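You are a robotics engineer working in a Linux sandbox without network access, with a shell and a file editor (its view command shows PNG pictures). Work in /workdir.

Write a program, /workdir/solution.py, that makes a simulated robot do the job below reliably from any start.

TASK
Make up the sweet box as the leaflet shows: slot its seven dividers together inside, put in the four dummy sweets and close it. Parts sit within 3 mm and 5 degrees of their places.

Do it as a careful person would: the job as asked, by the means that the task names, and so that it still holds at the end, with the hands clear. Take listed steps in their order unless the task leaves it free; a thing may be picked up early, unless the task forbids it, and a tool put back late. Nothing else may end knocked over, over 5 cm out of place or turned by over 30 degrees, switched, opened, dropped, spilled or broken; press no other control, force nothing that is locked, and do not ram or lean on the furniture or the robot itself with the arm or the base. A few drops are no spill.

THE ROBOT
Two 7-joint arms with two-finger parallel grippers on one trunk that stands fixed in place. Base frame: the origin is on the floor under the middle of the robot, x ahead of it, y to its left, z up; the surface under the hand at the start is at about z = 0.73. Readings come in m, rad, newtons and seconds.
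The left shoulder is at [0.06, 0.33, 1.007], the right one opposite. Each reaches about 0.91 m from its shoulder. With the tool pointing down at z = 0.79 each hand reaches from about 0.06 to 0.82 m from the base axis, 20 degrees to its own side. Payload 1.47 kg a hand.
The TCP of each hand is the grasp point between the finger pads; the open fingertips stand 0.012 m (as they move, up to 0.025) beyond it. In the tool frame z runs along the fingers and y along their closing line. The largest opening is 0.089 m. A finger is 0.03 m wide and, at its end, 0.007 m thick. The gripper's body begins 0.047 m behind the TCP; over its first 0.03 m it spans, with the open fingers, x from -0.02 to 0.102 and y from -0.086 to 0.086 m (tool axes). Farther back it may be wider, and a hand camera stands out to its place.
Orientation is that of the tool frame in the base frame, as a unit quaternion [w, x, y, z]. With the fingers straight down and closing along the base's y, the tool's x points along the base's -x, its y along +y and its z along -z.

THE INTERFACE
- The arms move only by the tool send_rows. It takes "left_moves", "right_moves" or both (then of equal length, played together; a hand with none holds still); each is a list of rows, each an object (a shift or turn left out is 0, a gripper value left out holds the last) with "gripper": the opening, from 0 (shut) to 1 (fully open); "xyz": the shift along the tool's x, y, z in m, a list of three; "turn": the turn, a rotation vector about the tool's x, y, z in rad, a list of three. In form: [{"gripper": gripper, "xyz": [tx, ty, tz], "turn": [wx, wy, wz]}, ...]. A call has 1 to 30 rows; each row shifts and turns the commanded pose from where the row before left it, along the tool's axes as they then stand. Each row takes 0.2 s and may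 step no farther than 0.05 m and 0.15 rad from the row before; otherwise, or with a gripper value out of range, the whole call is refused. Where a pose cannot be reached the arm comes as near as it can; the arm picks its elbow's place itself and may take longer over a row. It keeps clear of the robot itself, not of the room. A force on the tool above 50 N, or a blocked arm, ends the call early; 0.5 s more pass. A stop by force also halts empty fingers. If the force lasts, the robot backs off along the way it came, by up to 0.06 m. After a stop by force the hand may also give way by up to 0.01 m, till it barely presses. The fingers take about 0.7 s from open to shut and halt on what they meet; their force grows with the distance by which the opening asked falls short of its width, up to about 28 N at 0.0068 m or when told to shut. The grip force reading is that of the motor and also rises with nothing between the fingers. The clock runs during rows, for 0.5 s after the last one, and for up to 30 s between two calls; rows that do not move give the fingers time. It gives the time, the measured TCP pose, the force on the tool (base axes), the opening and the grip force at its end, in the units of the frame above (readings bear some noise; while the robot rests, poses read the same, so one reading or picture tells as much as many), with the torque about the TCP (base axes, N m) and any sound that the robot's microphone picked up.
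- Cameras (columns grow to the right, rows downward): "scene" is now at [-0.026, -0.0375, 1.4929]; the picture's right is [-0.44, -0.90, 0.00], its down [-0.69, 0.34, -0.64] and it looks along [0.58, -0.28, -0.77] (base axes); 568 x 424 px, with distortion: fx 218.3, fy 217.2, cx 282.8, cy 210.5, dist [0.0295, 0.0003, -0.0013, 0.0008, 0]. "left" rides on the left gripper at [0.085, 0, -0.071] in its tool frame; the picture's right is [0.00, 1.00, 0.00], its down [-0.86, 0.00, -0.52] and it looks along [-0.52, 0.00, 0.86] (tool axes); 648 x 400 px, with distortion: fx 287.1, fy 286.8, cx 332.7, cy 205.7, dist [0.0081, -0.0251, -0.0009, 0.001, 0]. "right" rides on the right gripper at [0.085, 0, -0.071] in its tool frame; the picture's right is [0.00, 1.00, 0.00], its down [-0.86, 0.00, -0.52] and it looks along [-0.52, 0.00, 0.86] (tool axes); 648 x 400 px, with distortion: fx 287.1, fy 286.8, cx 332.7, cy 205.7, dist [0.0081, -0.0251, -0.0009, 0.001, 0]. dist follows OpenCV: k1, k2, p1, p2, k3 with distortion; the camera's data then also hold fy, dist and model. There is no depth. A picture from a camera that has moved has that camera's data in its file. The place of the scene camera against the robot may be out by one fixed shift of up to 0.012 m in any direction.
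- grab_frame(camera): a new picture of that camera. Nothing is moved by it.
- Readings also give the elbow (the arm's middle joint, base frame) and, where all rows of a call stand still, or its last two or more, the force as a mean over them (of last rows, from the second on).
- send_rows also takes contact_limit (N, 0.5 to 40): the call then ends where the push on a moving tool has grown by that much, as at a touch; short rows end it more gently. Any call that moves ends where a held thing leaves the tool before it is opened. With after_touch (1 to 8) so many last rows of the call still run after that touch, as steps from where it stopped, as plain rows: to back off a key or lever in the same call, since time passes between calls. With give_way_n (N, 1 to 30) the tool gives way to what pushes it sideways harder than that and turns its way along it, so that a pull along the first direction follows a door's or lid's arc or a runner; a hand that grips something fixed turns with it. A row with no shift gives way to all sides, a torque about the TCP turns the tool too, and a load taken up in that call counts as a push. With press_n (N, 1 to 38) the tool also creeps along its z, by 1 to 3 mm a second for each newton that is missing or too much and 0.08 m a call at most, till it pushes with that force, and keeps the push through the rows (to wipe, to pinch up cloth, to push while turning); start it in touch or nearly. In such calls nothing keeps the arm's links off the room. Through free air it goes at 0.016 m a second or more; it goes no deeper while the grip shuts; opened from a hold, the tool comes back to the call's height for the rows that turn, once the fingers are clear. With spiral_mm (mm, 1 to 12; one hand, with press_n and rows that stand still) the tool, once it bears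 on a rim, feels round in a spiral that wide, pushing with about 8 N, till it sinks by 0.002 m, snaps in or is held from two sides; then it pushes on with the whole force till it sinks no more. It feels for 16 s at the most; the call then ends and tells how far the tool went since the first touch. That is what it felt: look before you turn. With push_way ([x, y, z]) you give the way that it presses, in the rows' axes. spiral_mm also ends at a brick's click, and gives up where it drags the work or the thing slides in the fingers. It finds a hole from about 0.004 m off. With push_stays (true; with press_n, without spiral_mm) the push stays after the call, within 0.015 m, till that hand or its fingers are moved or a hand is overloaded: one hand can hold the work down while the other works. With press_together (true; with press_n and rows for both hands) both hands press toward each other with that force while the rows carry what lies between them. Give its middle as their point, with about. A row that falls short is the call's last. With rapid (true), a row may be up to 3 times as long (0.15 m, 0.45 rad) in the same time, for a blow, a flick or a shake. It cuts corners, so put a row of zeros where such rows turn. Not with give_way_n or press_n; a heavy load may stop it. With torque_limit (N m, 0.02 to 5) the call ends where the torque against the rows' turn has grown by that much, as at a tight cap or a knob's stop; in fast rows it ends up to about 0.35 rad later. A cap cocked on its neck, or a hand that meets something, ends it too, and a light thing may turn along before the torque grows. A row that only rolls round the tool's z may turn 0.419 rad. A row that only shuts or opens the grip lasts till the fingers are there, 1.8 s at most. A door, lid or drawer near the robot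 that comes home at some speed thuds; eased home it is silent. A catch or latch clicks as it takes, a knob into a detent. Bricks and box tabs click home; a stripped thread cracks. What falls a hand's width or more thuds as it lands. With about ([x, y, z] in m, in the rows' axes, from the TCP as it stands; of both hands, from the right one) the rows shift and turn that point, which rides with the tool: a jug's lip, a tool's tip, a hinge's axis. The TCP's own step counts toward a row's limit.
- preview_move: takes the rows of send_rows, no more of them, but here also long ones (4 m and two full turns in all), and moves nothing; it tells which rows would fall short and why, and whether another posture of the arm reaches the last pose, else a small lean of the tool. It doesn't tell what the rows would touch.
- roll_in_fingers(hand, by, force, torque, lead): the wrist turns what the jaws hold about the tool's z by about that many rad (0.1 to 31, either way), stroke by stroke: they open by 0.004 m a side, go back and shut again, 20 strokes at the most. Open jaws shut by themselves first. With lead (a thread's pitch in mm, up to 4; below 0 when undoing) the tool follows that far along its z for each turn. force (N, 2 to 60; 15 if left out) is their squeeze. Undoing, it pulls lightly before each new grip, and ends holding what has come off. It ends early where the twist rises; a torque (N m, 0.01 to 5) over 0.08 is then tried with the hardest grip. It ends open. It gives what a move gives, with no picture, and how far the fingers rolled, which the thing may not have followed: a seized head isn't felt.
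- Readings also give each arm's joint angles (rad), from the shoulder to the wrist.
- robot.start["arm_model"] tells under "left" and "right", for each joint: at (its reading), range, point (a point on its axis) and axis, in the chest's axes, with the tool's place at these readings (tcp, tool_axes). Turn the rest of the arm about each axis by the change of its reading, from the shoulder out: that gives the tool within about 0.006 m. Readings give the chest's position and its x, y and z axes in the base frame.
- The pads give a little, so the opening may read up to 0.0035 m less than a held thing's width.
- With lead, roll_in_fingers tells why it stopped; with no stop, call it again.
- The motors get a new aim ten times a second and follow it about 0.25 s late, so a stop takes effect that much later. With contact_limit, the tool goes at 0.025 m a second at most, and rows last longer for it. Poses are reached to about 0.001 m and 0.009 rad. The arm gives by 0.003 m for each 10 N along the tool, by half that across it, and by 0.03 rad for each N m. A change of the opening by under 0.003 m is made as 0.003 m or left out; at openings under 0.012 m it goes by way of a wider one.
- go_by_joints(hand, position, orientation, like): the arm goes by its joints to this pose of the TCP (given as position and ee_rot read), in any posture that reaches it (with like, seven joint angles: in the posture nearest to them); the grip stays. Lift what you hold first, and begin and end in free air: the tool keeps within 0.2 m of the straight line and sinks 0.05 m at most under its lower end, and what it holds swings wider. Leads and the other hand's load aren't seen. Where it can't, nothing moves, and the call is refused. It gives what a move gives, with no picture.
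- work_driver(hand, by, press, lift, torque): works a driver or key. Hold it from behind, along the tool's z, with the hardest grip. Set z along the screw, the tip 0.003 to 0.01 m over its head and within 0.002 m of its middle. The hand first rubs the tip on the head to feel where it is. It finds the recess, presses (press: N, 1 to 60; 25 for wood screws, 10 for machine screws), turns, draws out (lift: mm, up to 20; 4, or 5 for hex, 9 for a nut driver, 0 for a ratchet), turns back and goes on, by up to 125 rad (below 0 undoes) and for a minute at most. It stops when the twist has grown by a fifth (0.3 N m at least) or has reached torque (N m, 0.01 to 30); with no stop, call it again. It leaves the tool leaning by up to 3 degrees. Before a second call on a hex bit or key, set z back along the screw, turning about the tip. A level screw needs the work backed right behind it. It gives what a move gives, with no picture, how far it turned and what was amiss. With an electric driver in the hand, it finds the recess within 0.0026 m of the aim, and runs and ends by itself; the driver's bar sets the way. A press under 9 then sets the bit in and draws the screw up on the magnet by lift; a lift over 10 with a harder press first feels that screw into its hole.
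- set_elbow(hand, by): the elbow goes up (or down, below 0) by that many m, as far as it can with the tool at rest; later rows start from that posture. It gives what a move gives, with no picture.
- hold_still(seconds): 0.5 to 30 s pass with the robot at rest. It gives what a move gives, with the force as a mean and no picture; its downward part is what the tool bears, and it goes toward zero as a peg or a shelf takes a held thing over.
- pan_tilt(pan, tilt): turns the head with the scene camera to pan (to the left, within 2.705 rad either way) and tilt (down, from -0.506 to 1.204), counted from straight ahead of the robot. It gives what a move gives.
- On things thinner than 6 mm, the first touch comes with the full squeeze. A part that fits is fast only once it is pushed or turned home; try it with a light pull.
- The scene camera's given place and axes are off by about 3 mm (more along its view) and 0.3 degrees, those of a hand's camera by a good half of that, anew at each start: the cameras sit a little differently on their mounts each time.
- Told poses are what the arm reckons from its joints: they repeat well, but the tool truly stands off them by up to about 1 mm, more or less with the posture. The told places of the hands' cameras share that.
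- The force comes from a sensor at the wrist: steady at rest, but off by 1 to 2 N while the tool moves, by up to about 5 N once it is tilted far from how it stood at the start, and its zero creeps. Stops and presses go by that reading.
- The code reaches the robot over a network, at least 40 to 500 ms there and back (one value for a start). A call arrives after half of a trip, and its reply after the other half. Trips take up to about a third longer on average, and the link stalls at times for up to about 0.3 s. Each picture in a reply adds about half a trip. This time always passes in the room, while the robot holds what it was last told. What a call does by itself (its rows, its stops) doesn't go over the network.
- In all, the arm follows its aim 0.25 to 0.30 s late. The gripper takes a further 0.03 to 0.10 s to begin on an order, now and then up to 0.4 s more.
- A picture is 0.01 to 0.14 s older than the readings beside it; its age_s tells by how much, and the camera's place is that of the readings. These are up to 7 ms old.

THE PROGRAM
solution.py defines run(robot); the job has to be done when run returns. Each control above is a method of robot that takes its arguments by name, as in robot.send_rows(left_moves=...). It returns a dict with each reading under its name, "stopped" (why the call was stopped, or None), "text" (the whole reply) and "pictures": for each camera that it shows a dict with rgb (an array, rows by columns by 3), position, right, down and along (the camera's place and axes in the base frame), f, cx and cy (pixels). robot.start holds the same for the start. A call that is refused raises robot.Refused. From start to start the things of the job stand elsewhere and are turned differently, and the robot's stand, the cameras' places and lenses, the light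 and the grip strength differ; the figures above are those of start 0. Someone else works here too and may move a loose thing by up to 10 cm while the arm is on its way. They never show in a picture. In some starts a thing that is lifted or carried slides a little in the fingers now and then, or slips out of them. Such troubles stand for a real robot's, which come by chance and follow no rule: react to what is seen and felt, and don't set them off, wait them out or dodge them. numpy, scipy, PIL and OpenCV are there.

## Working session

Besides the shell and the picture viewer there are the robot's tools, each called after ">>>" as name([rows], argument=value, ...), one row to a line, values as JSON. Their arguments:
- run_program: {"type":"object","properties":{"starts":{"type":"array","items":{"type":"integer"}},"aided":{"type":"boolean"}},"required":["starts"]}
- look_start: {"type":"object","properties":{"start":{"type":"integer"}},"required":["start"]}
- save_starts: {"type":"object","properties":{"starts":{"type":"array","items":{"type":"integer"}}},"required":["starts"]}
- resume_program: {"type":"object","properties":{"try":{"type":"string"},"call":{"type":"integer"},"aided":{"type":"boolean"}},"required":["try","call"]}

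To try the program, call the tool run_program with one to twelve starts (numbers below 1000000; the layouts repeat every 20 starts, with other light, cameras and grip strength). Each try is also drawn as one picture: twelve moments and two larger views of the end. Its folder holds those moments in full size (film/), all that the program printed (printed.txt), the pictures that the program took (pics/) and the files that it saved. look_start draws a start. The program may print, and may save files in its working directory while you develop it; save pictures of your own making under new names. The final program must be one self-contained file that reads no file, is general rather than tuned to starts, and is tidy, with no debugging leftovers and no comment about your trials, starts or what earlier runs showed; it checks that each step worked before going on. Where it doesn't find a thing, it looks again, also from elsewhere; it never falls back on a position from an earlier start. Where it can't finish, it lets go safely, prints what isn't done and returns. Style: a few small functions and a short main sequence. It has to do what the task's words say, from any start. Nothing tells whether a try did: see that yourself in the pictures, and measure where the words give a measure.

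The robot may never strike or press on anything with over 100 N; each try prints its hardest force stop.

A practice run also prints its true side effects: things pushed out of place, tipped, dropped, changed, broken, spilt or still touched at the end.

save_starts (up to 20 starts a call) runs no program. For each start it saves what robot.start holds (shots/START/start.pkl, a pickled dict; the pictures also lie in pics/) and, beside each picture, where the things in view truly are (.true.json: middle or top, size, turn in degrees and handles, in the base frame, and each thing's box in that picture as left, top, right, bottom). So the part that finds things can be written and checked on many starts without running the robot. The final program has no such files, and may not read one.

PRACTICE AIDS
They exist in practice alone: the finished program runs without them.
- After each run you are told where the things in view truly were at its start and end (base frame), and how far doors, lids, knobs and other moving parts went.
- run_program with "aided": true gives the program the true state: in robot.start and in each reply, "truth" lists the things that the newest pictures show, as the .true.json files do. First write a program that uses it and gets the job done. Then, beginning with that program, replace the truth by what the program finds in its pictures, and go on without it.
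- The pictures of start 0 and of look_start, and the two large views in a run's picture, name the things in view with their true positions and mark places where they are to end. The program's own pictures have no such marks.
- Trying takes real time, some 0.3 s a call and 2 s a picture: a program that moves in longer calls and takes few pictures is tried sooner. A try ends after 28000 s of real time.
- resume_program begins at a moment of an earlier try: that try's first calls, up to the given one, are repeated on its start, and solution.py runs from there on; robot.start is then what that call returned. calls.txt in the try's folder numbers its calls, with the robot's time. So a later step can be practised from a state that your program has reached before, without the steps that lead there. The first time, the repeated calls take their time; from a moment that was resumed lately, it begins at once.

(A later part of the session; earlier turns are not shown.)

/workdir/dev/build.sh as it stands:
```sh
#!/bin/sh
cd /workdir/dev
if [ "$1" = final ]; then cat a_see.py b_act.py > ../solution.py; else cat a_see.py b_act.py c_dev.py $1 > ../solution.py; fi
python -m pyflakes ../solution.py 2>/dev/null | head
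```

```bash
cd /workdir; sed -n 560,1090p solution.py
```

```text
    def strain(self, tool):
        """A cost for this pose of the tool: small where the arm takes it with ease, over 5 where it cannot."""
        wrist = tool[:3, 3] - WRIST_TO_TCP * tool[:3, 2] - self.shoulder
        along = wrist @ tool[:3, 2]
        stretch = np.hypot(along, norm(wrist - along * tool[:3, 2]) - WRIST_OFFSET)
        reach = np.exp((stretch - REACH) / 0.008) + np.exp((0.24 - norm(wrist)) / 0.02)
        twist, lean = self.twist(tool), 1 + tool[2, 2]
        return reach + np.exp((30 * lean - 5 - twist) / 10) + (twist / 200) ** 4 + 2 * lean ** 2

    def rows(self, poses, step=0.04):
        """Rows that lead in straight lines through the poses."""
        rows = []
        for start, end in zip((self.pose, *poses), poses):
            way, rotation = np.split(difference(start, end), 2)
            count = int(max(norm(way) / step, norm(rotation) / 0.12) + 0.98)
            rows += [{"xyz": Rotation.from_rotvec(-rotation * k / count).apply(way / count).tolist(),
                      "turn": (rotation / count).tolist()} for k in range(count)]
        return rows

    def send(self, rows, **options):
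        """Runs the rows and tells whether a touch ended them. Any other stop is a mishap."""
        self.parked = False
        for first in range(0, len(rows), 30):
            reply = self.robot.send_rows(**{self.side + "_moves": rows[first:first + 30]}, **options)
            self.readings.update(reply)
            if reply["stopped"]:
                if "as was asked" not in reply["stopped"]:
                    raise Mishap(reply["stopped"])
                return True
        return False

    def is_at(self, goal):
        error = difference(self.pose, goal)
        return norm(error[:3]) < 0.007 and norm(error[3:]) < 0.05

    def move(self, *poses):
        self.send(self.rows(poses))
        if not self.is_at(poses[-1]):
            raise Mishap(f"the {self.side} arm falls short")

    def feel(self, goal, force):
        """Goes slowly toward the goal till the tool touches something, and tells whether it did."""
        return self.send(self.rows([goal], 0.004), contact_limit=force)

    def settle(self, goal):
        """Goes to a goal close by as exactly as the arm can."""
        self.move(goal)
        for _ in range(4):
            self.send(STILL)
            error = difference(self.pose, goal)
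            if abs(error[:3]).max() < 0.00055 and abs(error[3:]).max() < 0.0055:
                break
            self.send([{"xyz": (0.8 * error[:3]).tolist(), "turn": (0.8 * error[3:]).tolist()}])

    def jump(self, goal):
        """Goes to the goal by the joints, in the posture nearest to that of rest."""
        orientation = np.roll(Rotation.from_matrix(goal[:3, :3]).as_quat(), 1)
        reply = self.robot.go_by_joints(hand=self.side, position=goal[:3, 3].tolist(),
                                        orientation=orientation.tolist(), like=HOME_JOINTS)
        self.readings.update(reply)
        if reply["stopped"]:
            raise Mishap(reply["stopped"])

    def travel(self, goal):
        """Goes to the goal above the things, turning only well before the leaflet and within the wrist's range."""
        start, end = (shift(z=max(SAFE_Z - pose[2, 3], 0)) @ pose for pose in (self.pose, goal))
        first, last = (shift(x=min(self.free_x - pose[0, 3], 0)) @ pose for pose in (start, end))
        middle = self.upright((first + last)[:3, 3] / 2, (self.twist(first) + self.twist(last)) / 2)
        self.send(self.rows([start, first, middle, last]))
        if not self.is_at(last):
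            self.jump(last)
        self.move(end, goal)

    def park(self):
        """Goes to its own side, out of the way of the other arm and of the head's camera."""
        home = shift(0.33, 0.45 * self.sign, 1.0) @ turn("z", 90 * self.sign) @ turn("y", 180)
        if not self.parked:
            if self.gains is not None:
                self.travel(home)
            self.jump(home)
        self.parked = True

    def open(self, width):
        self.grip = None
        if abs(width - self.width) > 0.002:
            self.send([{"gripper": min(width / OPEN, 1)}])

    def holds(self):
        return (self.grip is not None and self.readings[self.side + "_grip_force"] > 8
                and self.grip.squeeze + 0.001 < self.width < self.grip.span + 0.003)

    def take(self, grip, pose):
        """Shuts on the thing at this pose; the fingers centre it and square it to their pads."""
        self.send([{"gripper": grip.squeeze / OPEN}])
        self.send(STILL)
        self.grip, error = grip, difference(pose @ grip.tool, self.pose)
        self.hold = inv(grip.tool @ nudge(error[None] * [1, 0, 1, 0, 1, 0])[0])
        if not self.holds():
            raise Mishap("the fingers shut on nothing")

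    def picture(self):
        self.send(STILL)
        return self.robot.grab_frame(camera=self.side)["pictures"][self.side]

    def look(self):
        view = View(self.picture(), self.correction, self.gains)
        for part in finger_blocks(self.width):
            view.hide(self.pose, part)
        return view

    def calibrate(self):
        """Takes the camera's colours from the table and its true place from the open fingers."""
        self.open(OPEN)
        view = View(self.picture())
        fingers, share = fit([view], FINGERS, view.told, spread(2, 2, 3, 0.2, 0.2, 0.2))
        if share < 0.3:
            raise Mishap("the fingers do not show in the hand's camera")
        self.correction, self.gains = inv(fingers) @ view.told, view.gains

    def measure_hold(self, kind):
        """Looks where the thing sits in the fingers; gives the picture with the thing hidden."""
        view = self.look()
        play = kind.play if self.grip.final else (3, 2, 3, 6, 3, 2)
        pose, share = fit([view], kind, self.pose @ self.hold, spread(*play))
        if not self.holds() or share < 0.3:
            raise Mishap(f"the {kind.name} is not in the fingers")
        self.hold = inv(self.pose) @ pose
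        view.hide(pose, kind.corners)
        return view


# ---------------------------------------------------------------- the job


def place(x, y, z, yaw=0):
    """A place in the box's frame, from mm: x runs along the box, z up from its rim."""
    return shift(x / 1000, y / 1000, z / 1000) @ turn("z", yaw)


STEPS = ([(LONG, place(0, y, -18)) for y in (-34, 0, 34)]
         + [(SHORT, place(x, 0, -18, 90)) for x in (-17, 17, -51, 51)]
         + [(BLUE, place(34 * side, -17 * side, -16.25, 90)) for side in (-1, 1)]
         + [(GREEN, place(34 * side, 17 * side, -16.25, 90)) for side in (-1, 1)]
         + [(LID, place(0, 0, 4))])
GRID_TOP = -0.006
RAILS = [place(x, -35, -33) for x in (185, 285)]
ASIDE, LID_ASIDE = place(137, 0, -20, 90), place(-230, -20, -11)
AROUND = [(-0.1, 0.2), (0.1, 0.42), (0.22, -0.38), (-0.1, -0.2), (0, -0.45), (-0.1, 0.42), (0.3, 0.38)]
LOOKOUTS = {DIVIDERS: [(0.035, 0.235), (0, 0), (0.15, 0.02), (0.2, 0.22), (0.13, -0.2)] + AROUND,
            SWEETS: [(0.15, 0.02), (0.13, -0.2), (0.2, 0.22), (0, 0), (0.035, 0.235)] + AROUND,
            (LID,): [(0, -0.24), (0, 0), (0.15, -0.3), (0.035, 0.235)] + AROUND}
HOVER = shift(z=0.035)
MEETING = shift(0.44, 0.06, 0.9)
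TRIES = 10


class Job:
    """The two hands and what is known of the things: the box, the leaflet, the loose parts and those in place.

    mishaps counts those of the step in hand; trouble is the spot of the last one.
    """

    def __init__(self, robot):
        self.robot, readings = robot, dict(robot.start)
        self.hands = [Hand(robot, side, readings) for side in ("left", "right")]
        self.box = self.leaflet = None
        self.rails, self.stock, self.done = [], [], []
        self.scene_error, self.trouble = np.eye(4), MEETING[:2, 3]
        self.rng, self.mishaps = np.random.default_rng(1), 0

    def other(self, hand):
        return self.hands[hand is self.hands[0]]

    def travel(self, hand, goal):
        self.other(hand).park()
        hand.travel(goal)

    def known(self):
        placed = [Thing(kind, self.box @ at) for kind, at in self.done]
        return [Thing(BOX, self.box), Thing(LEAFLET, self.leaflet), *self.rails, *placed, *self.stock]

    def has(self, kind):
        return any(thing.kind is kind for thing in self.stock)

    def is_on_box(self, kind, pose):
        return (abs(carry(inv(self.box) @ pose, 0.9 * kind.walls)[:, :2]) < INSIDE).all(1).any()

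    def settled(self, kind, pose):
        return pose if self.is_on_box(kind, pose) else levelled(kind, pose)

    # ---- finding

    def sight(self, view, kind, radius, least):
        """The pose of a large thing in a picture of the head's camera, or None."""
        pose, _ = search([view], kind, kind.rests[:1], ((0.55, -0.05), radius))
        if pose is None:
            return None
        pose, share = fit([view], kind, pose, spread(10, 10, 1, 0.2, 0.2, 5))
        return levelled(kind, self.scene_error @ pose) if share > least else None

    def overview(self):
        """Finds the box, the leaflet and the lid with the head's camera, the arms out of its way."""
        for hand in self.hands:
            hand.park()
        for pan in (None, -0.2, -0.6, 0.2):
            if pan is not None:
                self.robot.pan_tilt(pan=pan, tilt=0.9)
            view = View(self.robot.grab_frame(camera="scene")["pictures"]["scene"])
            box = self.sight(view, BOX, 0.35, 0.75)
            if box is not None and (self.box is None or norm((box - self.box)[:2, 3]) > 0.012):
                self.box = box @ turn("z", 180 * (box[1, 0] < 0))
            if (leaflet := self.sight(view, LEAFLET, 0.5, 0.25)) is not None:
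                self.leaflet = leaflet
            if not self.has(LID) and (lid := self.sight(view, LID, 0.7, 0.55)) is not None:
                self.stock.append(Thing(LID, lid))
            if self.box is not None and self.leaflet is not None:
                for hand in self.hands:
                    hand.free_x = self.leaflet[0, 3] - 0.08
                return
        raise Mishap("the box and the leaflet are not in sight")

    def measure_box(self, views, doubt=4):
        """Sets the box's pose from the pictures and tells whether it shows in them."""
        pose, share = fit(views, BOX, self.box, spread(doubt, doubt, 1, 0.15, 0.15, doubt / 2))
        if share > 0.6:
            self.box = frame(pose[:3, 3], (*pose[:2, 0], 0), Z)
        for view in views:
            view.box = self.box
        return share > 0.6

    def need_box(self, view, doubt=4):
        if not self.measure_box([view], doubt):
            raise Mishap("the box is not where it was")

    def get_ready(self):
        """Finds the box and squares the three cameras with each other."""
        self.overview()
        seen = self.box
        for hand in self.hands:
            self.travel(hand, hand.upright(self.box[:3, 3] + (-0.03, 0.1 * hand.sign, 0.16), 45))
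            hand.calibrate()
            self.need_box(hand.look(), 10)
        error = shift(*(self.box - seen)[:2, 3])
        self.scene_error, self.leaflet = error @ self.scene_error, error @ self.leaflet
        self.stock = [Thing(thing.kind, error @ thing.pose) for thing in self.stock]
        self.rails = [Thing(RAIL, self.box @ at) for at in RAILS]

    def views_of(self, spot):
        """Pictures of the spot from three sides, by the nearer hand; after a mishap the sides vary."""
        above = np.array([min(spot[0], self.hands[0].free_x + 0.1), spot[1], LOOK_Z])
        hand = min(self.hands, key=lambda hand: norm(above - hand.shoulder) + 0.08 * hand.parked)
        while hand.strain(hand.upright(above, 75)) > 1 and above[0] > 0.3:
            above[0] -= 0.02
        hand.open(OPEN)
        for twist in (15, 75, 135) + self.rng.uniform(0, 30 * min(self.mishaps, 1), 3):
            self.travel(hand, hand.upright(above, twist) @ shift(x=0.03))
            yield hand.look()

    def look_over(self, spot):
        """Gives pictures of the spot. The things known near it are measured anew, or forgotten."""
        views = list(self.views_of(spot))
        if norm(self.box[:2, 3] - spot) < 0.25:
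            self.measure_box(views, 5)
        for thing in [thing for thing in self.stock if norm(thing.pose[:2, 3] - spot) < 0.16]:
            pose, thing.share = fit(views, thing.kind, thing.pose, spread(6, 4, 1.5, 1, 1, 2))
            thing.pose = self.settled(thing.kind, pose)
            if thing.share < 0.65:
                self.stock.remove(thing)
        return views

    def missing(self, sort):
        """How many parts of each kind of this sort are still needed and not known."""
        needed = Counter(kind for kind, _ in STEPS[len(self.done):] if kind in sort)
        return needed - Counter(thing.kind for thing in self.stock)

    def take_stock(self, kind):
        """Looks over the table, first where something went wrong, till it knows the loose parts of this sort."""
        sort = next(sort for sort in LOOKOUTS if kind in sort)
        spots = [self.trouble] * (self.mishaps > 0) + [self.box[:2, 3] + spot for spot in LOOKOUTS[sort]]
        views = []
        for count in range(len(spots)):
            spot = spots.pop(0)
            views = views[-3:] + self.look_over(spot)
            known = [thing for thing in self.known() if thing.kind in (*sort, LID, LEAFLET)]
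            for thing in survey(views, known, self.missing(sort), (spot, 0.18)):
                if thing.share > 0.82 or norm(thing.pose[:2, 3] - spot) < 0.04:
                    self.stock.append(Thing(thing.kind, self.settled(thing.kind, thing.pose)))
                else:
                    spots.insert(0, thing.pose[:2, 3])
            if not self.missing(sort) or count > 5 and self.has(kind):
                return

    # ---- fetching

    def seat(self, hand, at, hold):
        """The easiest pose of the tool that has the thing held in its place."""
        return min((self.box @ at @ turn("z", spin) @ inv(hold) for spin in (0, 180)), key=hand.strain)

    def rank(self, thing):
        """A cost that puts first the parts that lie on the box, then fallen ones, and last those under another."""
        corners = carry(thing.pose, thing.kind.corners)
        above = depth_in(np.r_[corners + 0.004 * Z, corners + 0.03 * Z], walls_of(self.stock, thing))
        fallen = abs(thing.pose[2, 2]) < 0.99
        return 8 * (above > 0).any() - 4 * fallen - 30 * self.is_on_box(thing.kind, thing.pose)

    def picks(self, thing, at):
        """Each way to pick the thing up: cost, thing, its pose, hand and grip. After a mishap the costs vary."""
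        kind, rank, walls = thing.kind, self.rank(thing), walls_of(self.known(), thing)
        for pose in (thing.pose @ turn("z", spin) for spin in kind.spins):
            for grip, hand in product(kind.grips + (pinches(kind, pose) if kind in DIVIDERS else []), self.hands):
                tool = pose @ grip.tool
                if tool[2, 2] < -0.7 and hand.strain(tool) < 8:
                    placer, final = (hand, grip) if grip.final else (self.other(hand), kind.grips[0])
                    taking = grip.cost + hand.strain(tool) + 0.3 * hand.parked + crowding(tool, grip.opening, walls)
                    placing = min(placer.strain(self.seat(placer, at, inv(final.tool))), 6 + 20 * grip.final)
                    yield rank + taking + placing + self.rng.random() * self.mishaps / 2, thing, pose, hand, grip

    def choose(self, kind, at):
        options = [option for thing in self.stock if thing.kind is kind for option in self.picks(thing, at)]
        if not options:
            raise Mishap(f"no {kind.name} is within reach")
        return min(options, key=lambda option: option[0])[1:]

    def pick_up(self, thing, pose, hand, grip):
        """Looks at the thing from close by, feels down to it, takes it and lifts it."""
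        kind, doubt = thing.kind, 6 if thing.kind is LID else 2
        self.stock.remove(thing)
        hand.open(grip.opening)
        self.travel(hand, pose @ grip.tool @ shift(z=-0.045))
        view = hand.look()
        view.box = self.box
        pose, share = fit([view], kind, pose, spread(doubt, doubt, 1.5, 1, 1, doubt / 2))
        if share < 0.35:
            raise Mishap(f"the {kind.name} is not where it was")
        pose = self.settled(kind, pose)
        hand.move(pose @ grip.tool @ shift(z=-0.03))
        hand.feel(pose @ grip.tool, 4)
        if not hand.is_at(pose @ grip.tool):
            raise Mishap("something is in the fingers' way")
        hand.take(grip, pose)
        hand.put_down = hand.pose
        if grip.final and self.is_on_box(kind, pose):
            hand.put_down = self.seat(hand, LID_ASIDE if kind is LID else ASIDE, hand.hold)
        hand.move(shift(z=max(SAFE_Z - hand.pose[2, 3], 0.03)) @ hand.pose)

    def meetings(self, giver, kind, at):
        """Each way for the other hand to take the thing by a final grip: cost, grip, spin and the giver's pose.

        Fingers that hold a flat divider by its edges keep their closing line level.
        """
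        taker = self.other(giver)
        giver_skin = np.concatenate([skin(part, 400)[0] for part in finger_blocks(giver.width) + GRIPPER_BODY])
        by_edges = abs(giver.hold[1, 2]) > 0.99
        for spin, grip in product(kind.spins, (grip for grip in kind.grips if grip.final)):
            between = giver.hold @ turn("z", spin) @ grip.tool
            cost = (grip.cost + crowding(between, grip.opening, giver_skin)
                    + taker.strain(self.seat(taker, at, inv(grip.tool))))
            across = (Z - between[:3, 2]) / norm(Z - between[:3, 2])
            pair = frame(giver.hold[:3, 3], np.cross(X, across) / norm(np.cross(X, across)), across)
            for roll, tilt, yaw in product(range(0, 360, 45), (90, 135), (-20, 0, 20)):
                giving = MEETING @ turn("z", yaw) @ turn("x", tilt * giver.sign) @ turn("z", roll) @ inv(pair)
                strain = giver.strain(giving) + taker.strain(giving @ between)
                yield cost + strain + 8 * by_edges * abs(giving[2, 1]), grip, spin, giving

    def hand_over(self, giver, kind, at):
        """Passes the thing to the other hand, which takes it by its top; gives that hand."""
        taker = self.other(giver)
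        giver.measure_hold(kind)
        if kind in SWEETS and abs(giver.hold[1, 2]) > 0.9:
            giver.put_down = shift(*(self.box @ ASIDE - giver.put_down @ giver.hold)[:3, 3]) @ giver.put_down
            raise Mishap(f"a finger covers the {kind.name}'s top: it has to be taken anew in the open")
        _, grip, spin, giving = min(self.meetings(giver, kind, at), key=lambda option: option[0])
        self.travel(giver, giving)
        giver.settle(giving)
        giver.measure_hold(kind)
        pose = giver.pose @ giver.hold @ turn("z", spin)
        taker.put_down = self.seat(taker, ASIDE, inv(grip.tool))
        taker.open(grip.opening)
        taker.travel(pose @ grip.tool @ shift(z=-0.12))
        taker.settle(pose @ grip.tool @ shift(z=-0.025))
        if taker.feel(pose @ grip.tool, 5):
            raise Mishap("the hands do not meet")
        taker.settle(pose @ grip.tool)
        taker.take(grip, pose)
        giver.open(giver.grip.opening)
        giver.move(giver.pose @ shift(z=-0.12))
        giver.park()
        return taker

    def fetch(self, kind, at):
        """Gives a hand that holds a part of this kind, ready to put it in."""
        if self.mishaps or not self.has(kind):
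            self.take_stock(kind)
        thing, pose, hand, grip = self.choose(kind, at)
        if kind is LID and not self.is_on_box(kind, pose):
            self.need_box(self.look_into_box(hand, kind, at))
        self.pick_up(thing, pose, hand, grip)
        return hand if grip.final else self.hand_over(hand, kind, at)

    # ---- putting in

    def is_down(self, hand, goal):
        """Whether the tool has come near its goal, or as near as the grid lets the fingertips."""
        tips = carry(goal, np.concatenate(finger_blocks(hand.width)))[:, 2].min()
        return hand.pose[2, 3] - goal[2, 3] < 0.0015 + max(0.006, self.box[2, 3] + GRID_TOP - tips)

    def insert(self, hand, kind, at):
        """Lowers the thing into its place, a little to one side or the other if it catches, and lets go."""
        self.travel(hand, HOVER @ self.seat(hand, at, hand.hold))
        for x, y in ((0, 0), (0, 0), (1, 0), (-1, 0), (0, 1), (0, -1), (2, 0), (-2, 0)):
            view = hand.measure_hold(kind)
            if kind is not LID:
                self.need_box(view)
            goal = self.seat(hand, at @ place(x, y, 0), hand.hold)
            hand.move(HOVER @ goal)
            hand.settle(shift(z={LID: 0.022, SHORT: 0.027}.get(kind, 0.033)) @ goal)
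            hand.feel(shift(z=-0.003) @ goal, 6 if kind is LID else 4)
            if down := self.is_down(hand, goal):
                hand.open(hand.width + 0.012)
            hand.move(HOVER @ goal)
            if down:
                return
        raise Mishap(f"the {kind.name} does not go into its place")

    def touch_grid(self, hand, at, width):
        """Sets the fingertips down over a part's place; tells whether they come to rest at the top of the grid."""
        tips = grip((0, 0, 1000 * (GRID_TOP - at[2, 3])), X, -Z, 1000 * width, 0)
        goal = self.seat(hand, at, inv(tips.tool))
        hand.open(width)
        if norm((hand.pose - goal)[:2, 3]) > 0.04 or abs(difference(hand.pose, goal)[5]) > 0.5:
            self.travel(hand, HOVER @ goal)
        hand.move(shift(z=0.016) @ goal)
        hand.feel(shift(z=-0.004) @ goal, 5)
        return -0.0035 < hand.pose[2, 3] - goal[2, 3] < 0.002

    def press_home(self, hand, at):
        """Pushes a divider down with the shut fingertips."""
        level = self.touch_grid(hand, at, 0)
        hand.move(HOVER @ hand.pose)
        if not level:
            raise Mishap("the divider does not go down")

    def centre(self, hand, at, across):
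        """Pinches the top of a sweet and slides it to the middle of its cell."""
        self.touch_grid(hand, at @ shift(across), 0.033)
        hand.open(0.023)
        hand.move(shift(*(self.box @ at)[:3, 0] * -across) @ hand.pose)
        hand.open(0.033)
        hand.move(HOVER @ hand.pose)

    def look_into_box(self, hand, kind, at):
        """A picture of a part's place; for a sweet, from right above its cell."""
        above = shift(z=0.06) @ self.seat(hand, at, inv(kind.grips[0].tool))
        self.travel(hand, above @ shift(x=-0.05 * (kind in SWEETS)))
        hand.open(OPEN)
        return hand.look()

    def misfit(self, hand, kind, at):
        """Looks how far the thing is from its place, in that place's axes; a long way if it does not show there."""
        view = self.look_into_box(hand, kind, at)
        if kind is not LID:
            self.need_box(view)
        if kind in DIVIDERS:
            for other, its_place in self.done:
                view.hide(self.box @ its_place, other.corners, 0)
        pose, share = fit([view], IN_CELL.get(kind, kind), self.box @ at, spread(2, 2, 1, 2, 2, 2))
        return difference(self.box @ at, pose) if share > 0.55 else np.ones(6)

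    def finish(self, hand, kind, at):
        """Sets a part that is in its place quite right, and checks it."""
        if kind in DIVIDERS:
            self.press_home(hand, at)
        error = self.misfit(hand, kind, at)
        for _ in range(2):
            if kind in SWEETS and 0.0015 < abs(error[:2]).max() < 0.005:
                self.centre(hand, at, error[0])
                error = self.misfit(hand, kind, at)
        if not is_small(error, 0.003):
            raise Mishap(f"the {kind.name} does not sit in its place")

    def put_in(self, kind, at):
        """One step of the leaflet. Every other try first looks whether a mishap has left the part near its place."""
        hand = min(self.hands, key=lambda hand: hand.strain(self.seat(hand, at, inv(kind.grips[0].tool))))
        if self.mishaps % 2 == 0 or not is_small(self.misfit(hand, kind, at), 0.005):
            hand = self.fetch(kind, at)
            self.insert(hand, kind, at)
        self.finish(hand, kind, at)
        self.done.append((kind, at))
        self.stock = [thing for thing in self.stock
                      if thing.kind is not kind or norm((thing.pose - self.box @ at)[:3, 3]) > 0.012]

    # ---- trouble

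    def free_hands(self):
        """Takes the empty hands away, and sets down what a hand still holds."""
        for hand in sorted(self.hands, key=Hand.holds):
            if hand.holds():
                hand.travel(shift(z=0.04) @ hand.put_down)
                hand.settle(shift(z=0.015) @ hand.put_down)
                hand.feel(hand.put_down, 4)
            if not hand.parked:
                self.trouble = hand.pose[:2, 3]
                hand.open(min(hand.width + 0.012, OPEN))
                hand.move(hand.pose @ shift(z=-0.05))
                hand.park()

    def persist(self, step, *arguments):
        """Does a step and tells whether it worked. After a mishap it frees the hands, looks and begins anew."""
        for mishaps in range(TRIES):
            self.mishaps = mishaps
            try:
                if mishaps:
                    self.free_hands()
                    self.overview()
                step(*arguments)
                return True
            except (Mishap, ValueError, self.robot.Refused) as mishap:
                reason = mishap
        print(f"Given up: {reason}")
        return False


def run(robot):
    job = Job(robot)
    if job.persist(job.get_ready):
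        for kind, at in STEPS:
            if not job.persist(job.put_in, kind, at):
                break
    job.persist(job.free_hands)
    for kind, _ in STEPS[len(job.done):]:
        print(f"Not in its place: a {kind.name}")
```

```bash
cd /workdir; ls runs | tail -30; ls runs/046_start1010 2>/dev/null; cat dev/summ.py; cat dev/c_dev.py
```

```text
035_start26
036_start26
037_start26
038_start26
039_start26
040_start26
041_start26
042_start26
043_start26
044_start26
045_start18
045_start42
045_start44
045_start50
045_start51
045_start52
045_start53
045_start9
046_start1000
046_start1001
046_start1002
046_start1003
046_start1004
046_start1005
046_start1006
046_start1007
046_start1008
046_start1009
046_start1010
046_start1011
calls.txt
film
film.png
pics
printed.txt
solution.py
import sys,glob,re
for pat in sys.argv[1:]:
  for r in sorted(glob.glob(f'/workdir/runs/{pat}*')):
    L=open(r+'/log.txt').read().splitlines(); out=[]; cur=None; tries=''; sec=''
    for l in L:
        w=l.split()
        if len(w)>2 and w[1] in('put_in','insert','press_home','pick_up','hand_over','free_hands','centre'): sec=w[1]
        if len(w)>2 and w[1]=='put_in': out.append(' | '+w[2][0].upper()+':')
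        if len(w)>2 and w[1]=='choose': out.append(w[2][2].upper())
        if len(w)>2 and w[1]=='hand_over': out.append('H')
        if len(w)>2 and w[1]=='centre': out.append(' C')
        if len(w)>2 and w[1]=='feel' and sec in('insert','press_home'): out.append((' ' if sec=='insert' else ' p')+'%.0f'%(float(re.search(r'left \[(.*?)\]',l)[1].split()[2])-(3 if sec=='insert' else 4)))
        m=re.search(r'fit misfit (blue|green|lid).* d \[(.*?)\]',l)
        if m: out.append('('+','.join(m[2].split()[:2])+')')
        if 'MISHAP' in l: out.append(f' <{w[0]} '+' '.join(w[3:])[:60]+'>')
        if ' ! ' in l or 'REFUSED' in l: out.append(' {'+l[:70]+'}')
        if len(w)>1 and w[1]=='DROP': out.append('\n    '+l)
        if 'GAVE' in l: out.append(' GAVE UP')
        if 'Error' in l: out.append(l)
    print(r.split('/')[-1],''.join(out),L[-1][:30] if L[-1].startswith('END') else '')


# ======================= development harness (not part of the final program)
import json, pickle, traceback, time
np.set_printoptions(suppress=True, linewidth=200, precision=4)
def log(*a):
    with open("log.txt", "a") as f: print(*a, file=f)
STATE = dict(n=0, truth=[], pic=0)
class Spy:
    def __init__(s, robot):
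        s._r = robot; s.start = robot.start; s.Refused = robot.Refused
        s._f = open('trace.jsonl', 'w'); s._log('start', {}, robot.start); s._read = dict(robot.start)
    def _log(s, name, kw, r):
        d = {k: v for k, v in r.items() if k not in ('pictures', 'arm_model', 'text')}
        s._f.write(json.dumps(dict(n=STATE['n'], call=name, kw=kw, r=d), default=lambda o: np.asarray(o).tolist()) + '\n'); s._f.flush()
    def __getattr__(s, name):
        f = getattr(s._r, name)
        def g(**kw):
            STATE['n'] += 1
            try: r = f(**kw)
            except s.Refused as e:
                log(STATE['n'], 'REFUSED', name, str(e)[:200]); raise
            s._log(name, kw, r)
            for k, v in r.items():
                if 'reach' in k or 'sound' in k or 'clear' in k or 'heard' in k: log(STATE['n'], '  !', k, str(v)[:200])
            if r.get('stopped') and 'as was asked' not in r['stopped']: log(STATE['n'], '  ! STOP', r['stopped'][:200])
            if name == 'grab_frame':
                STATE['truth'] = r.get('truth') or []
                pickle.dump(dict(pic=r['pictures'][kw['camera']], truth=STATE['truth'], read={k: v for k, v in s._read.items() if k not in ('pictures', 'truth', 'arm_model')}), open(f"p{STATE['n']:04d}.pkl", 'wb'))
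            else: s._read.update(r)
            r.pop('truth', None)
            return r
        return g
def ypr(P): return Rotation.from_matrix(P[:3, :3]).as_euler('ZYX', degrees=True).round(1)
def versus(kind, pose):
    key = {'box': 'sweet box', 'lid': 'window lid'}.get(kind.name, kind.name.replace(' sweet', ' dummy sweet').replace(' crown', ' dummy sweet'))
    c = [t for t in STATE['truth'] if t['name'] == key]
    if not c: return ''
    p = carry(pose, np.array([[0, 0, {'box': -0.017, 'lid': -0.0025}.get(kind.name, 0)]]))[0]
    t = min(c, key=lambda t: norm(np.array(t['centre']) - p))
    return f"err {((p - t['centre']) * 1e3).round(1)} T yaw {t['yaw']} tilt {t['tilt']}"
_fit = fit
def fit(views, kind, guess, doubt):
    pose, share = _fit(views, kind, guess, doubt)
    import sys
    d = difference(guess, pose)
    log(STATE['n'], '   fit', sys._getframe(1).f_code.co_name, kind.name, f'q{share:.2f}', pose[:3, 3].round(4), ypr(pose), 'd', (d[:3] * 1e3).round(1), np.degrees(d[3:]).round(1), versus(kind, pose))
    return pose, share
def wrap(cls, name, after=None):
    f = getattr(cls, name)
    def g(self, *a):
        if after is None: log(STATE['n'], name, *[x.name if isinstance(x, Kind) else x.side for x in a if isinstance(x, (Kind, Hand))])
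        try: r = f(self, *a)
        except Mishap as e:
            if not getattr(e, 'logged', 0):
                e.logged = 1; log(STATE['n'], 'MISHAP in', name, str(e)[:150]); print(STATE['n'], 'mishap', name, str(e)[:70])
            raise
        except ValueError:
            log(STATE['n'], 'ValueError', traceback.format_exc()); raise
        if after: log(STATE['n'], ' ', name, after(self, a, r))
        return r
    setattr(cls, name, g)
for _n in ('overview', 'get_ready', 'take_stock', 'look_over', 'pick_up', 'hand_over', 'insert', 'press_home', 'centre', 'put_in', 'free_hands'): wrap(Job, _n)
wrap(Job, 'choose', lambda s, a, r: (r[2].side, r[1][:3, 3].round(3), ypr(r[1]), 'grip', (a[0].grips.index(r[3]) if r[3] in a[0].grips else 'pinch %s %.4f' % (r[3].tool[:3, 3].round(3), r[3].span)), 'crowd %.1f' % crowding(r[1] @ r[3].tool, r[3].opening, walls_of(s.known(), r[0])), 'twist %.0f strain %.2f' % (r[2].twist(r[1] @ r[3].tool), r[2].strain(r[1] @ r[3].tool))))
wrap(Hand, 'feel', lambda s, a, r: f"{r} left {(difference(s.pose, a[0])[:3] * 1e3).round(1)} z {s.pose[2, 3]:.4f} F {s.readings[s.side + '_ft_force']} M {s.readings[s.side + '_torque']}")
wrap(Hand, 'take', lambda s, a, r: f"{s.width} {s.readings[s.side + '_grip_force']} F {s.readings[s.side + '_ft_force']}")
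_meet = Job.meetings
def _meetings(s, *a):
    r = list(_meet(s, *a)); log(STATE['n'], '  meeting cost %.1f' % min(o[0] for o in r)); return r
Job.meetings = _meetings
wrap(Job, 'misfit', lambda s, a, r: f"{(r[:3] * 1e3).round(1)} {np.degrees(r[3:]).round(1)}")
wrap(Hand, 'jump', lambda s, a, r: f"{s.side} {s.pose[:3, 3].round(3)}")
_run = run
def run(robot):
    t0 = time.process_time()
    try: _run(Spy(robot))
    except Exception:
        log(traceback.format_exc()); raise
    log('END calls', STATE['n'], 'cpu', time.process_time() - t0)
```

```bash
cd /workdir; d=$(ls -d runs/046*1010); head -30 $d/calls.txt; wc -l $d/calls.txt; cat $d/printed.txt | head -30
```

```text
1 2.1 s go_by_joints
2 4.7 s go_by_joints
3 4.9 s grab_frame
4 12.0 s send_rows
5 12.9 s send_rows
6 13.8 s send_rows
7 14.0 s grab_frame
8 15.3 s send_rows
9 15.5 s grab_frame
10 19.4 s send_rows
11 20.3 s send_rows
12 21.3 s go_by_joints
13 24.2 s send_rows
14 25.9 s send_rows
15 26.9 s send_rows
16 27.1 s grab_frame
17 28.3 s send_rows
18 28.5 s grab_frame
19 31.6 s send_rows
20 32.5 s send_rows
21 33.4 s go_by_joints
22 37.6 s send_rows
23 38.5 s send_rows
24 39.4 s send_rows
25 39.6 s grab_frame
26 42.5 s send_rows
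27 43.4 s send_rows
28 44.4 s send_rows
29 44.6 s grab_frame
30 47.4 s send_rows
627 runs/046_start1010/calls.txt
```

```bash
cd /workdir/dev && ./build.sh && wc -l ../solution.py
```

```text
1169 ../solution.py
```

>>> run_program(starts=[1000,1007,1009,1010], aided=true)

```text
start 1000: the program ran to its end; ended at 653 s after 492 calls; force stops 0; side effects: none; picture: runs/047_start1000/film.png
truly, at the start (base frame, m): long divider middle [0.378, 0.03, 0.751], turned -90.0 degrees; long divider middle [0.486, 0.03, 0.751], turned -90.0 degrees; long divider middle [0.558, 0.03, 0.751], turned -90.0 degrees; short divider middle [0.342, 0.03, 0.751], turned -90.0 degrees; short divider middle [0.414, 0.03, 0.751], turned -90.0 degrees; short divider middle [0.45, 0.03, 0.751], turned -90.0 degrees; short divider middle [0.522, 0.03, 0.751], turned -90.0 degrees; green dummy sweet middle [0.622, 0.105, 0.744], turned -23.0 degrees; blue dummy sweet middle [0.545, -0.385, 0.753], turned 116.0 degrees; green dummy sweet middle [0.533, -0.21, 0.753], turned -133.0 degrees; blue dummy sweet middle [0.558, -0.296, 0.753], turned 71.0 degrees; window lid middle [0.39, -0.497, 0.758], turned -59.0 degrees; sweet box middle [0.415, -0.205, 0.755], turned -90.0 degrees; divider board middle [0.45, -0.205, 0.739], turned -90.0 degrees; sweet box leaflet middle [0.732, -0.217, 0.863], turned -84.0 degrees
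truly, at the end (base frame, m): long divider middle [0.378, -0.205, 0.754], turned -90.0 degrees; long divider middle [0.412, -0.205, 0.754], turned -90.0 degrees; long divider middle [0.446, -0.205, 0.754], turned -90.0 degrees; short divider middle [0.412, -0.153, 0.754], turned 0.0 degrees; short divider middle [0.412, -0.255, 0.754], turned 0.0 degrees; short divider middle [0.413, -0.187, 0.754], turned 0.0 degrees; short divider middle [0.412, -0.221, 0.754], turned 0.0 degrees; green dummy sweet middle [0.395, -0.171, 0.756], turned -45.0 degrees; blue dummy sweet middle [0.429, -0.17, 0.756], turned 170.0 degrees; green dummy sweet middle [0.429, -0.237, 0.756], turned -96.0 degrees; blue dummy sweet middle [0.396, -0.238, 0.756], turned 117.0 degrees; window lid middle [0.412, -0.204, 0.773], turned -89.0 degrees; sweet box middle [0.412, -0.204, 0.755], turned -90.0 degrees; divider board middle [0.448, -0.205, 0.739], turned -90.0 degrees
69 mishap pick_up stopped in row 2 (right hand): the held thing left the tool; the comma

start 1007: the program ran to its end; ended at 622 s after 476 calls; force stops 0; side effects: none; picture: runs/047_start1007/film.png
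truly, at the start (base frame, m): long divider middle [0.428, 0.08, 0.751], turned -90.0 degrees; long divider middle [0.536, 0.08, 0.751], turned -90.0 degrees; long divider middle [0.608, 0.08, 0.751], turned -90.0 degrees; short divider middle [0.392, 0.08, 0.751], turned -90.0 degrees; short divider middle [0.464, 0.08, 0.751], turned -90.0 degrees; short divider middle [0.5, 0.08, 0.751], turned -90.0 degrees; short divider middle [0.572, 0.08, 0.751], turned -90.0 degrees; green dummy sweet middle [0.625, -0.043, 0.753], turned -107.0 degrees; blue dummy sweet middle [0.609, -0.351, 0.753], turned -94.0 degrees; green dummy sweet middle [0.695, 0.109, 0.744], turned -105.0 degrees; blue dummy sweet middle [0.634, -0.096, 0.753], turned -85.0 degrees; window lid middle [0.507, -0.47, 0.758], turned 10.0 degrees; sweet box middle [0.465, -0.155, 0.755], turned -90.0 degrees; divider board middle [0.5, -0.155, 0.739], turned -90.0 degrees; sweet box leaflet middle [0.807, -0.184, 0.863], turned -92.0 degrees
truly, at the end (base frame, m): long divider middle [0.43, -0.156, 0.754], turned -90.0 degrees; long divider middle [0.464, -0.156, 0.754], turned -90.0 degrees; long divider middle [0.498, -0.156, 0.754], turned -90.0 degrees; short divider middle [0.464, -0.105, 0.754], turned -180.0 degrees; short divider middle [0.465, -0.207, 0.754], turned -180.0 degrees; short divider middle [0.464, -0.139, 0.754], turned -180.0 degrees; short divider middle [0.465, -0.173, 0.754], turned -180.0 degrees; green dummy sweet middle [0.481, -0.189, 0.756], turned -77.0 degrees; blue dummy sweet middle [0.447, -0.19, 0.756], turned -38.0 degrees; green dummy sweet middle [0.446, -0.122, 0.756], turned 63.0 degrees; blue dummy sweet middle [0.481, -0.121, 0.756], turned -50.0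 degrees; window lid middle [0.464, -0.156, 0.773], turned 90.0 degrees; sweet box middle [0.464, -0.155, 0.755], turned -90.0 degrees; divider board middle [0.499, -0.155, 0.739], turned -90.0 degrees

start 1009: the program ran to its end; ended at 793 s after 559 calls; force stops 0; side effects: none; picture: runs/047_start1009/film.png
truly, at the start (base frame, m): long divider middle [0.478, 0.18, 0.751], turned -90.0 degrees; long divider middle [0.586, 0.18, 0.751], turned -90.0 degrees; long divider middle [0.658, 0.18, 0.751], turned -90.0 degrees; short divider middle [0.442, 0.18, 0.751], turned -90.0 degrees; short divider middle [0.514, 0.18, 0.751], turned -90.0 degrees; short divider middle [0.55, 0.18, 0.751], turned -90.0 degrees; short divider middle [0.622, 0.18, 0.751], turned -90.0 degrees; green dummy sweet middle [0.65, 0.035, 0.753], turned 90.0 degrees; blue dummy sweet middle [0.637, -0.21, 0.753], turned -37.0 degrees; green dummy sweet middle [0.634, -0.151, 0.753], turned -134.0 degrees; blue dummy sweet middle [0.65, -0.025, 0.753], turned 90.0 degrees; window lid middle [0.484, -0.308, 0.758], turned 143.0 degrees; sweet box middle [0.515, -0.055, 0.755], turned -90.0 degrees; divider board middle [0.55, -0.055, 0.739], turned -90.0 degrees
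truly, at the end (base frame, m): long divider middle [0.48, -0.056, 0.754], turned -90.0 degrees; long divider middle [0.514, -0.056, 0.754], turned -90.0 degrees; long divider middle [0.548, -0.055, 0.754], turned -90.0 degrees; short divider middle [0.515, -0.107, 0.754], turned -180.0 degrees; short divider middle [0.514, -0.005, 0.754], turned -180.0 degrees; short divider middle [0.514, -0.039, 0.754], turned -180.0 degrees; short divider middle [0.514, -0.073, 0.754], turned -180.0 degrees; green dummy sweet middle [0.496, -0.023, 0.756], turned 64.0 degrees; blue dummy sweet middle [0.531, -0.022, 0.756], turned 7.0 degrees; green dummy sweet middle [0.532, -0.09, 0.756], turned -99.0 degrees; blue dummy sweet middle [0.497, -0.089, 0.756], turned 75.0 degrees; window lid middle [0.513, -0.056, 0.773], turned 90.0 degrees
102 mishap insert stopped in row 5 (left hand): the held thing left the tool; the comman
140 mishap hand_over stopped in row 10 (left hand): the held thing left the tool; the comma
306 mishap pick_up stopped in row 2 (left hand): the held thing left the tool; the comman

start 1010: the program ran to its end; ended at 649 s after 479 calls; force stops 0; side effects: none; picture: runs/047_start1010/film.png
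truly, at the start (base frame, m): long divider middle [0.328, 0.13, 0.751], turned -90.0 degrees; long divider middle [0.436, 0.13, 0.751], turned -90.0 degrees; long divider middle [0.508, 0.13, 0.751], turned -90.0 degrees; short divider middle [0.292, 0.13, 0.751], turned -90.0 degrees; short divider middle [0.364, 0.13, 0.751], turned -90.0 degrees; short divider middle [0.4, 0.13, 0.751], turned -90.0 degrees; short divider middle [0.472, 0.13, 0.751], turned -90.0 degrees; green dummy sweet middle [0.654, 0.127, 0.744], turned -178.0 degrees; blue dummy sweet middle [0.525, -0.218, 0.753], turned 85.0 degrees; green dummy sweet middle [0.525, -0.063, 0.753], turned -112.0 degrees; blue dummy sweet middle [0.538, -0.01, 0.753], turned 116.0 degrees; window lid middle [0.326, -0.379, 0.758], turned 79.0 degrees; sweet box middle [0.365, -0.105, 0.755], turned -90.0 degrees; divider board middle [0.4, -0.105, 0.739], turned -90.0 degrees; sweet box leaflet middle [0.7, -0.168, 0.863], turned -99.0 degrees
truly, at the end (base frame, m): long divider middle [0.331, -0.106, 0.754], turned -90.0 degrees; long divider middle [0.365, -0.106, 0.754], turned -90.0 degrees; long divider middle [0.399, -0.106, 0.754], turned -90.0 degrees; short divider middle [0.365, -0.054, 0.754], turned -180.0 degrees; short divider middle [0.365, -0.156, 0.754], turned -180.0 degrees; short divider middle [0.365, -0.088, 0.754], turned -180.0 degrees; short divider middle [0.365, -0.122, 0.754], turned -180.0 degrees; green dummy sweet middle [0.348, -0.071, 0.756], turned 153.0 degrees; blue dummy sweet middle [0.381, -0.071, 0.756], turned 134.0 degrees; green dummy sweet middle [0.381, -0.139, 0.756], turned -98.0 degrees; blue dummy sweet middle [0.348, -0.14, 0.756], turned 99.0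 degrees; window lid middle [0.365, -0.105, 0.773], turned 90.0 degrees; sweet box middle [0.365, -0.105, 0.755], turned -90.0 degrees; divider board middle [0.4, -0.105, 0.739], turned -90.0 degrees
```

```bash
cd /workdir/dev && ./build.sh final && cmp ../solution.py v3_final.py && echo restored; python summ.py 047; cd ..; for s in 1000 1007 1009 1010; do echo $s; ls runs/046_start$s/pics | grep png | tr '\n' ' '; echo; done
```

```text
restored
047_start1000  | L:R -0 p-0 | L:R {69   ! STOP stopped in row 2 (right hand): the held thing left the too} <69 pick_up stopped in row 2 (right hand): the held thing left t> | L:R -0 p-0 | L:R -0 p-0 | S:R 8 p0 | S:R 9 p-0 | S:R 7 p-0 | S:R 7 p-1 | B:R 3(-0.1,0.1) | B:R 4(-0.2,-0.3) | G:R 5(-0.,-0.5) | G:L 1(-0.,0.8) | L:R -0(-0.2,0.1) END calls 492 cpu 34.314719243
047_start1007  | L:L -0 p-0 | L:L -0 p-0 | L:L 0 p-0 | S:L 8 p-0 | S:L 7 p-0 | S:L 8 p-0 | S:L 8 p-0 | B:R 5(0.,0.2) | B:R 6(-0.4,-0.3) | G:R 4(-0.,-0.1) | G:LH 5(0.7,1.9) C(0.6,0.8) | L:R -0(-0.4,0.1) END calls 476 cpu 30.731437243
047_start1009  | L:L -1 p-1 | L:L 0 p-0 | L:L {102   ! STOP stopped in row 5 (left hand): the held thing left the too} <102 insert stopped in row 5 (left hand): the held thing left the> | L:LH {140   ! STOP stopped in row 10 (left hand): the held thing left the to} <140 hand_over stopped in row 10 (left hand): the held thing left> | L:RH 1 p-0 | S:L 8 p-0 | S:L 8 p-0 | S:L {306   ! STOP stopped in row 2 (left hand): the held thing left the too} <306 pick_up stopped in row 2 (left hand): the held thing left th> | S:L 8 p-1 | S:L 8 p-1 | B:L 5(0.1,-0.9) | B:R -0(-0.4,-0.6) | G:R 3(-0.6,-0.2) | G:L 4(0.4,0.2) | L:R -1(0.5,0.7) END calls 559 cpu 35.951340609
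047_start1010  | L:L -1 p-0 | L:L -1 p-1 | L:L -1 p-1 | S:L 8 p-0 | S:L 7 p-0 | S:L 7 p-1 | S:L 7 p-0 | B:L 5(-0.3,1.5) C(-0.4,0.9) | B:R 4(0.7,-0.4) | G:R 4(0.4,-0.3) | G:L 6(0.2,-0.1) | L:R -1(-0.3,-0.3) END calls 479 cpu 30.163408753
1000
000_left.png 000_right.png 000_scene.png 003_scene.png 008_left.png 010_left.png 019_right.png 021_right.png 026_right.png 031_right.png 036_right.png 042_right.png 053_right.png 074_right.png 080_right.png 091_right.png 116_right.png 122_right.png 132_right.png 149_right.png 155_right.png 165_right.png 182_right.png 187_right.png 197_right.png 216_right.png 221_right.png 232_scene.png 237_right.png 242_right.png 246_right.png 250_right.png 256_right.png 265_right.png 281_right.png 287_right.png 297_right.png 317_right.png 321_right.png 324_right.png 328_right.png 333_right.png 336_right.png 340_right.png 345_right.png 349_right.png 353_right.png 361_left.png 365_left.png 369_left.png 378_right.png 387_right.png 401_right.png 406_right.png 416_right.png 427_right.png 433_right.png 442_right.png 452_right.png 461_left.png 470_left.png 486_left.png 493_right.png 498_right.png 508_right.png 519_right.png 
1007
000_left.png 000_right.png 000_scene.png 003_scene.png 008_left.png 010_left.png 019_right.png 021_right.png 030_left.png 035_left.png 039_left.png 045_left.png 057_left.png 077_left.png 083_left.png 094_left.png 114_left.png 120_left.png 130_left.png 149_left.png 155_left.png 165_left.png 182_left.png 188_left.png 198_left.png 214_left.png 220_left.png 229_left.png 248_left.png 253_left.png 263_left.png 281_left.png 289_right.png 292_right.png 296_right.png 301_right.png 305_right.png 309_right.png 314_right.png 318_right.png 322_right.png 328_right.png 334_scene.png 338_left.png 347_right.png 351_right.png 355_right.png 360_right.png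 370_right.png 389_right.png 394_right.png 403_right.png 417_right.png 422_right.png 432_right.png 443_right.png 451_left.png 459_left.png 472_left.png 494_right.png 508_right.png 512_right.png 517_right.png 527_right.png 540_right.png 
1009
000_left.png 000_right.png 000_scene.png 003_scene.png 008_left.png 010_left.png 019_right.png 021_right.png 030_left.png 035_left.png 040_left.png 046_left.png 057_left.png 078_left.png 084_left.png 095_left.png 117_left.png 123_left.png 135_scene.png 139_right.png 149_left.png 153_left.png 158_left.png 163_left.png 174_left.png 197_left.png 202_left.png 212_left.png 233_left.png 238_left.png 248_left.png 264_left.png 270_left.png 279_left.png 298_left.png 303_left.png 313_left.png 333_left.png 337_left.png 341_left.png 345_left.png 354_right.png 360_scene.png 364_left.png 373_right.png 377_right.png 381_right.png 386_right.png 396_right.png 415_right.png 420_right.png 429_right.png 441_right.png 446_right.png 456_right.png 467_right.png 476_left.png 485_left.png 504_left.png 510_right.png 515_right.png 524_right.png 539_right.png 
1010
000_left.png 000_right.png 000_scene.png 003_scene.png 008_left.png 010_left.png 019_right.png 021_right.png 030_left.png 035_left.png 040_left.png 045_left.png 050_left.png 055_left.png 061_left.png 072_left.png 095_left.png 101_left.png 111_left.png 136_left.png 142_left.png 156_scene.png 160_right.png 171_scene.png 176_right.png 181_right.png 185_right.png 195_left.png 204_left.png 223_left.png 228_left.png 238_left.png 258_left.png 264_left.png 275_scene.png 280_left.png 284_left.png 289_left.png 293_left.png 298_left.png 308_left.png 324_left.png 329_left.png 339_left.png 362_left.png 370_right.png 378_right.png 385_scene.png 389_left.png 393_left.png 397_left.png 401_left.png 410_right.png 417_right.png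 428_right.png 450_left.png 468_left.png 476_right.png 480_right.png 484_right.png 489_right.png 493_right.png 497_right.png 504_left.png 508_left.png 513_left.png 518_left.png 527_left.png 539_left.png 547_right.png 556_right.png 575_right.png 580_right.png 589_right.png 605_right.png 613_left.png 623_left.png 634_left.png 641_right.png 646_right.png 656_right.png 674_right.png 
```

```bash
cd /workdir; cat dev/mont.py; cat dev/events.py
```

```text
import sys, pickle
from PIL import Image
import numpy as np
def load(f):
    if f.endswith('.pkl'): return Image.fromarray(pickle.load(open(f,'rb'))['pic']['rgb'])
    return Image.open(f).convert('RGB')
out=sys.argv[1]; cols=int(sys.argv[2]); sc=float(sys.argv[3]); rot=int(sys.argv[4]); fs=sys.argv[5:]
ims=[load(f).rotate(rot) for f in fs]
ims=[i.resize((int(i.width*sc),int(i.height*sc)),Image.LANCZOS) for i in ims]
w=max(i.width for i in ims);h=max(i.height for i in ims)
W=Image.new('RGB',(w*cols,h*((len(ims)+cols-1)//cols)))
for k,i in enumerate(ims): W.paste(i,((k%cols)*w,(k//cols)*h))
W.save('/workdir/view/'+out+'.png')
import json,sys,numpy as np
from base import quat_R
def load(run): return [json.loads(l) for l in open(f'/workdir/runs/{run}/trace.jsonl')]
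def events(run,verbose=False):
    L=load(run); st={}; known=[]; out=[]
    for e in L:
        r=e['r']
        st.update({k:v for k,v in r.items() if k!='truth'})
        if r.get('stopped') and 'as was asked' not in r['stopped']: out.append((e['n'],'STOP',r['stopped'][:150]))
        for k in r:
            if 'sound' in k or 'heard' in k or 'micro' in k: out.append((e['n'],k,r[k]))
        T=r.get('truth')
        if not T: continue
        held=None
        for h in('left','right'):
            if st[h+'_grip_force']>5 and st[h+'_gripper_width']>0.001:
                p=np.array(st[h+'_position']);R=quat_R(st[h+'_ee_rot'])
                c=[t for t in T if np.linalg.norm(np.array(t['centre'])-p-R[:,2]*0.03)<0.016 and t['name']!='sweet box']
                if c:
                    t=min(c,key=lambda t:np.linalg.norm(np.array(t['centre'])-p-R[:,2]*0.028)); held=t
                    o=R.T@(np.array(t['centre'])-p)*1e3
                    key=(h,t['name']); 
                    if st.get('ref') is None or st['ref'][0]!=key: st['ref']=(key,o,t['tilt'])
                    elif abs(o-st['ref'][1]).max()>1.6 or abs(t['tilt']-st['ref'][2])>1:
                        out.append((e['n'],'slide',t['name'],st['ref'][1].round(1).tolist(),'->',o.round(1).tolist(),st['ref'][2],'->',t['tilt'],'z',p[2])); st['ref']=(key,o,t['tilt'])
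        if all(st[h+'_grip_force']<5 for h in('left','right')): st['ref']=None
        for t in T:
            if t is held: continue
            same=[k for k in known if k['name']==t['name'] and np.linalg.norm(np.array(k['centre'])-t['centre'])<0.003]
            if same: same[0].update(t); continue
            known.append(dict(t))
            near=min(np.linalg.norm(np.array(st[h+'_position'])-t['centre']) for h in('left','right'))
            if e['n']>0 and (near>0.045 or verbose): out.append((e['n'],'new',t['name'],t['centre'],t['yaw'],t['tilt'],'hand dist %.3f'%near, 't',st['clock']))
    return out
if __name__=='__main__':
    for run in sys.argv[1:]:
        print('==',run)
        for o in events(run): print('  ',*o)
```

```bash
cd /workdir/runs/046_start1010/pics && python /workdir/dev/mont.py r1010 3 0.8 0 142_left.png 160_right.png 176_right.png 264_left.png 280_left.png 284_left.png 362_left.png 370_right.png 378_right.png 389_left.png 410_right.png 428_right.png; cd /workdir/runs/046_start1007/pics && python /workdir/dev/mont.py r1007 3 0.8 0 314_right.png 322_right.png 328_right.png 347_right.png 351_right.png 360_right.png; sed -n '140,172p;262,276p;376,386p' /workdir/runs/046_start1010/calls.txt | tr '\n' ';'; echo; sed -n '326,335p' /workdir/runs/046_start1007/calls.txt | tr '\n' ';'
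```

```text
140 195.2 s send_rows;141 196.3 s send_rows;142 199.2 s send_rows;143 200.2 s send_rows;144 201.1 s go_by_joints;145 201.3 s grab_frame;146 205.2 s send_rows;147 209.3 s send_rows;148 210.3 s send_rows;149 211.2 s send_rows;150 211.4 s grab_frame;151 214.2 s send_rows;152 215.2 s send_rows;153 216.1 s send_rows;154 216.3 s grab_frame;155 220.0 s send_rows;156 220.9 s send_rows;157 221.8 s send_rows;158 222.0 s grab_frame;159 225.8 s send_rows;160 228.7 s send_rows;161 229.7 s send_rows;162 230.9 s go_by_joints;163 235.2 s send_rows;164 236.9 s send_rows;165 237.8 s send_rows;166 238.0 s grab_frame;167 239.1 s send_rows;168 241.4 s send_rows;169 242.6 s send_rows;170 243.5 s send_rows;171 244.6 s send_rows;172 246.2 s send_rows;262 363.3 s send_rows;263 363.5 s grab_frame;264 364.6 s send_rows;265 366.9 s send_rows;266 368.3 s send_rows;267 369.2 s send_rows;268 370.3 s send_rows;269 373.9 s send_rows;270 375.0 s send_rows;271 375.9 s send_rows;272 376.1 s grab_frame;273 377.2 s send_rows;274 378.1 s send_rows;275 379.1 s send_rows;276 381.2 s send_rows;376 521.4 s grab_frame;377 524.0 s send_rows;378 524.9 s send_rows;379 525.8 s send_rows;380 526.7 s send_rows;381 527.9 s send_rows;382 528.9 s send_rows;383 529.8 s send_rows;384 530.7 s send_rows;385 531.6 s send_rows;386 531.9 s grab_frame;
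326 442.2 s send_rows;327 443.4 s send_rows;328 444.3 s send_rows;329 444.4 s grab_frame;330 445.4 s send_rows;331 446.3 s send_rows;332 447.1 s send_rows;333 448.0 s send_rows;334 448.8 s send_rows;335 449.7 s send_rows;
```

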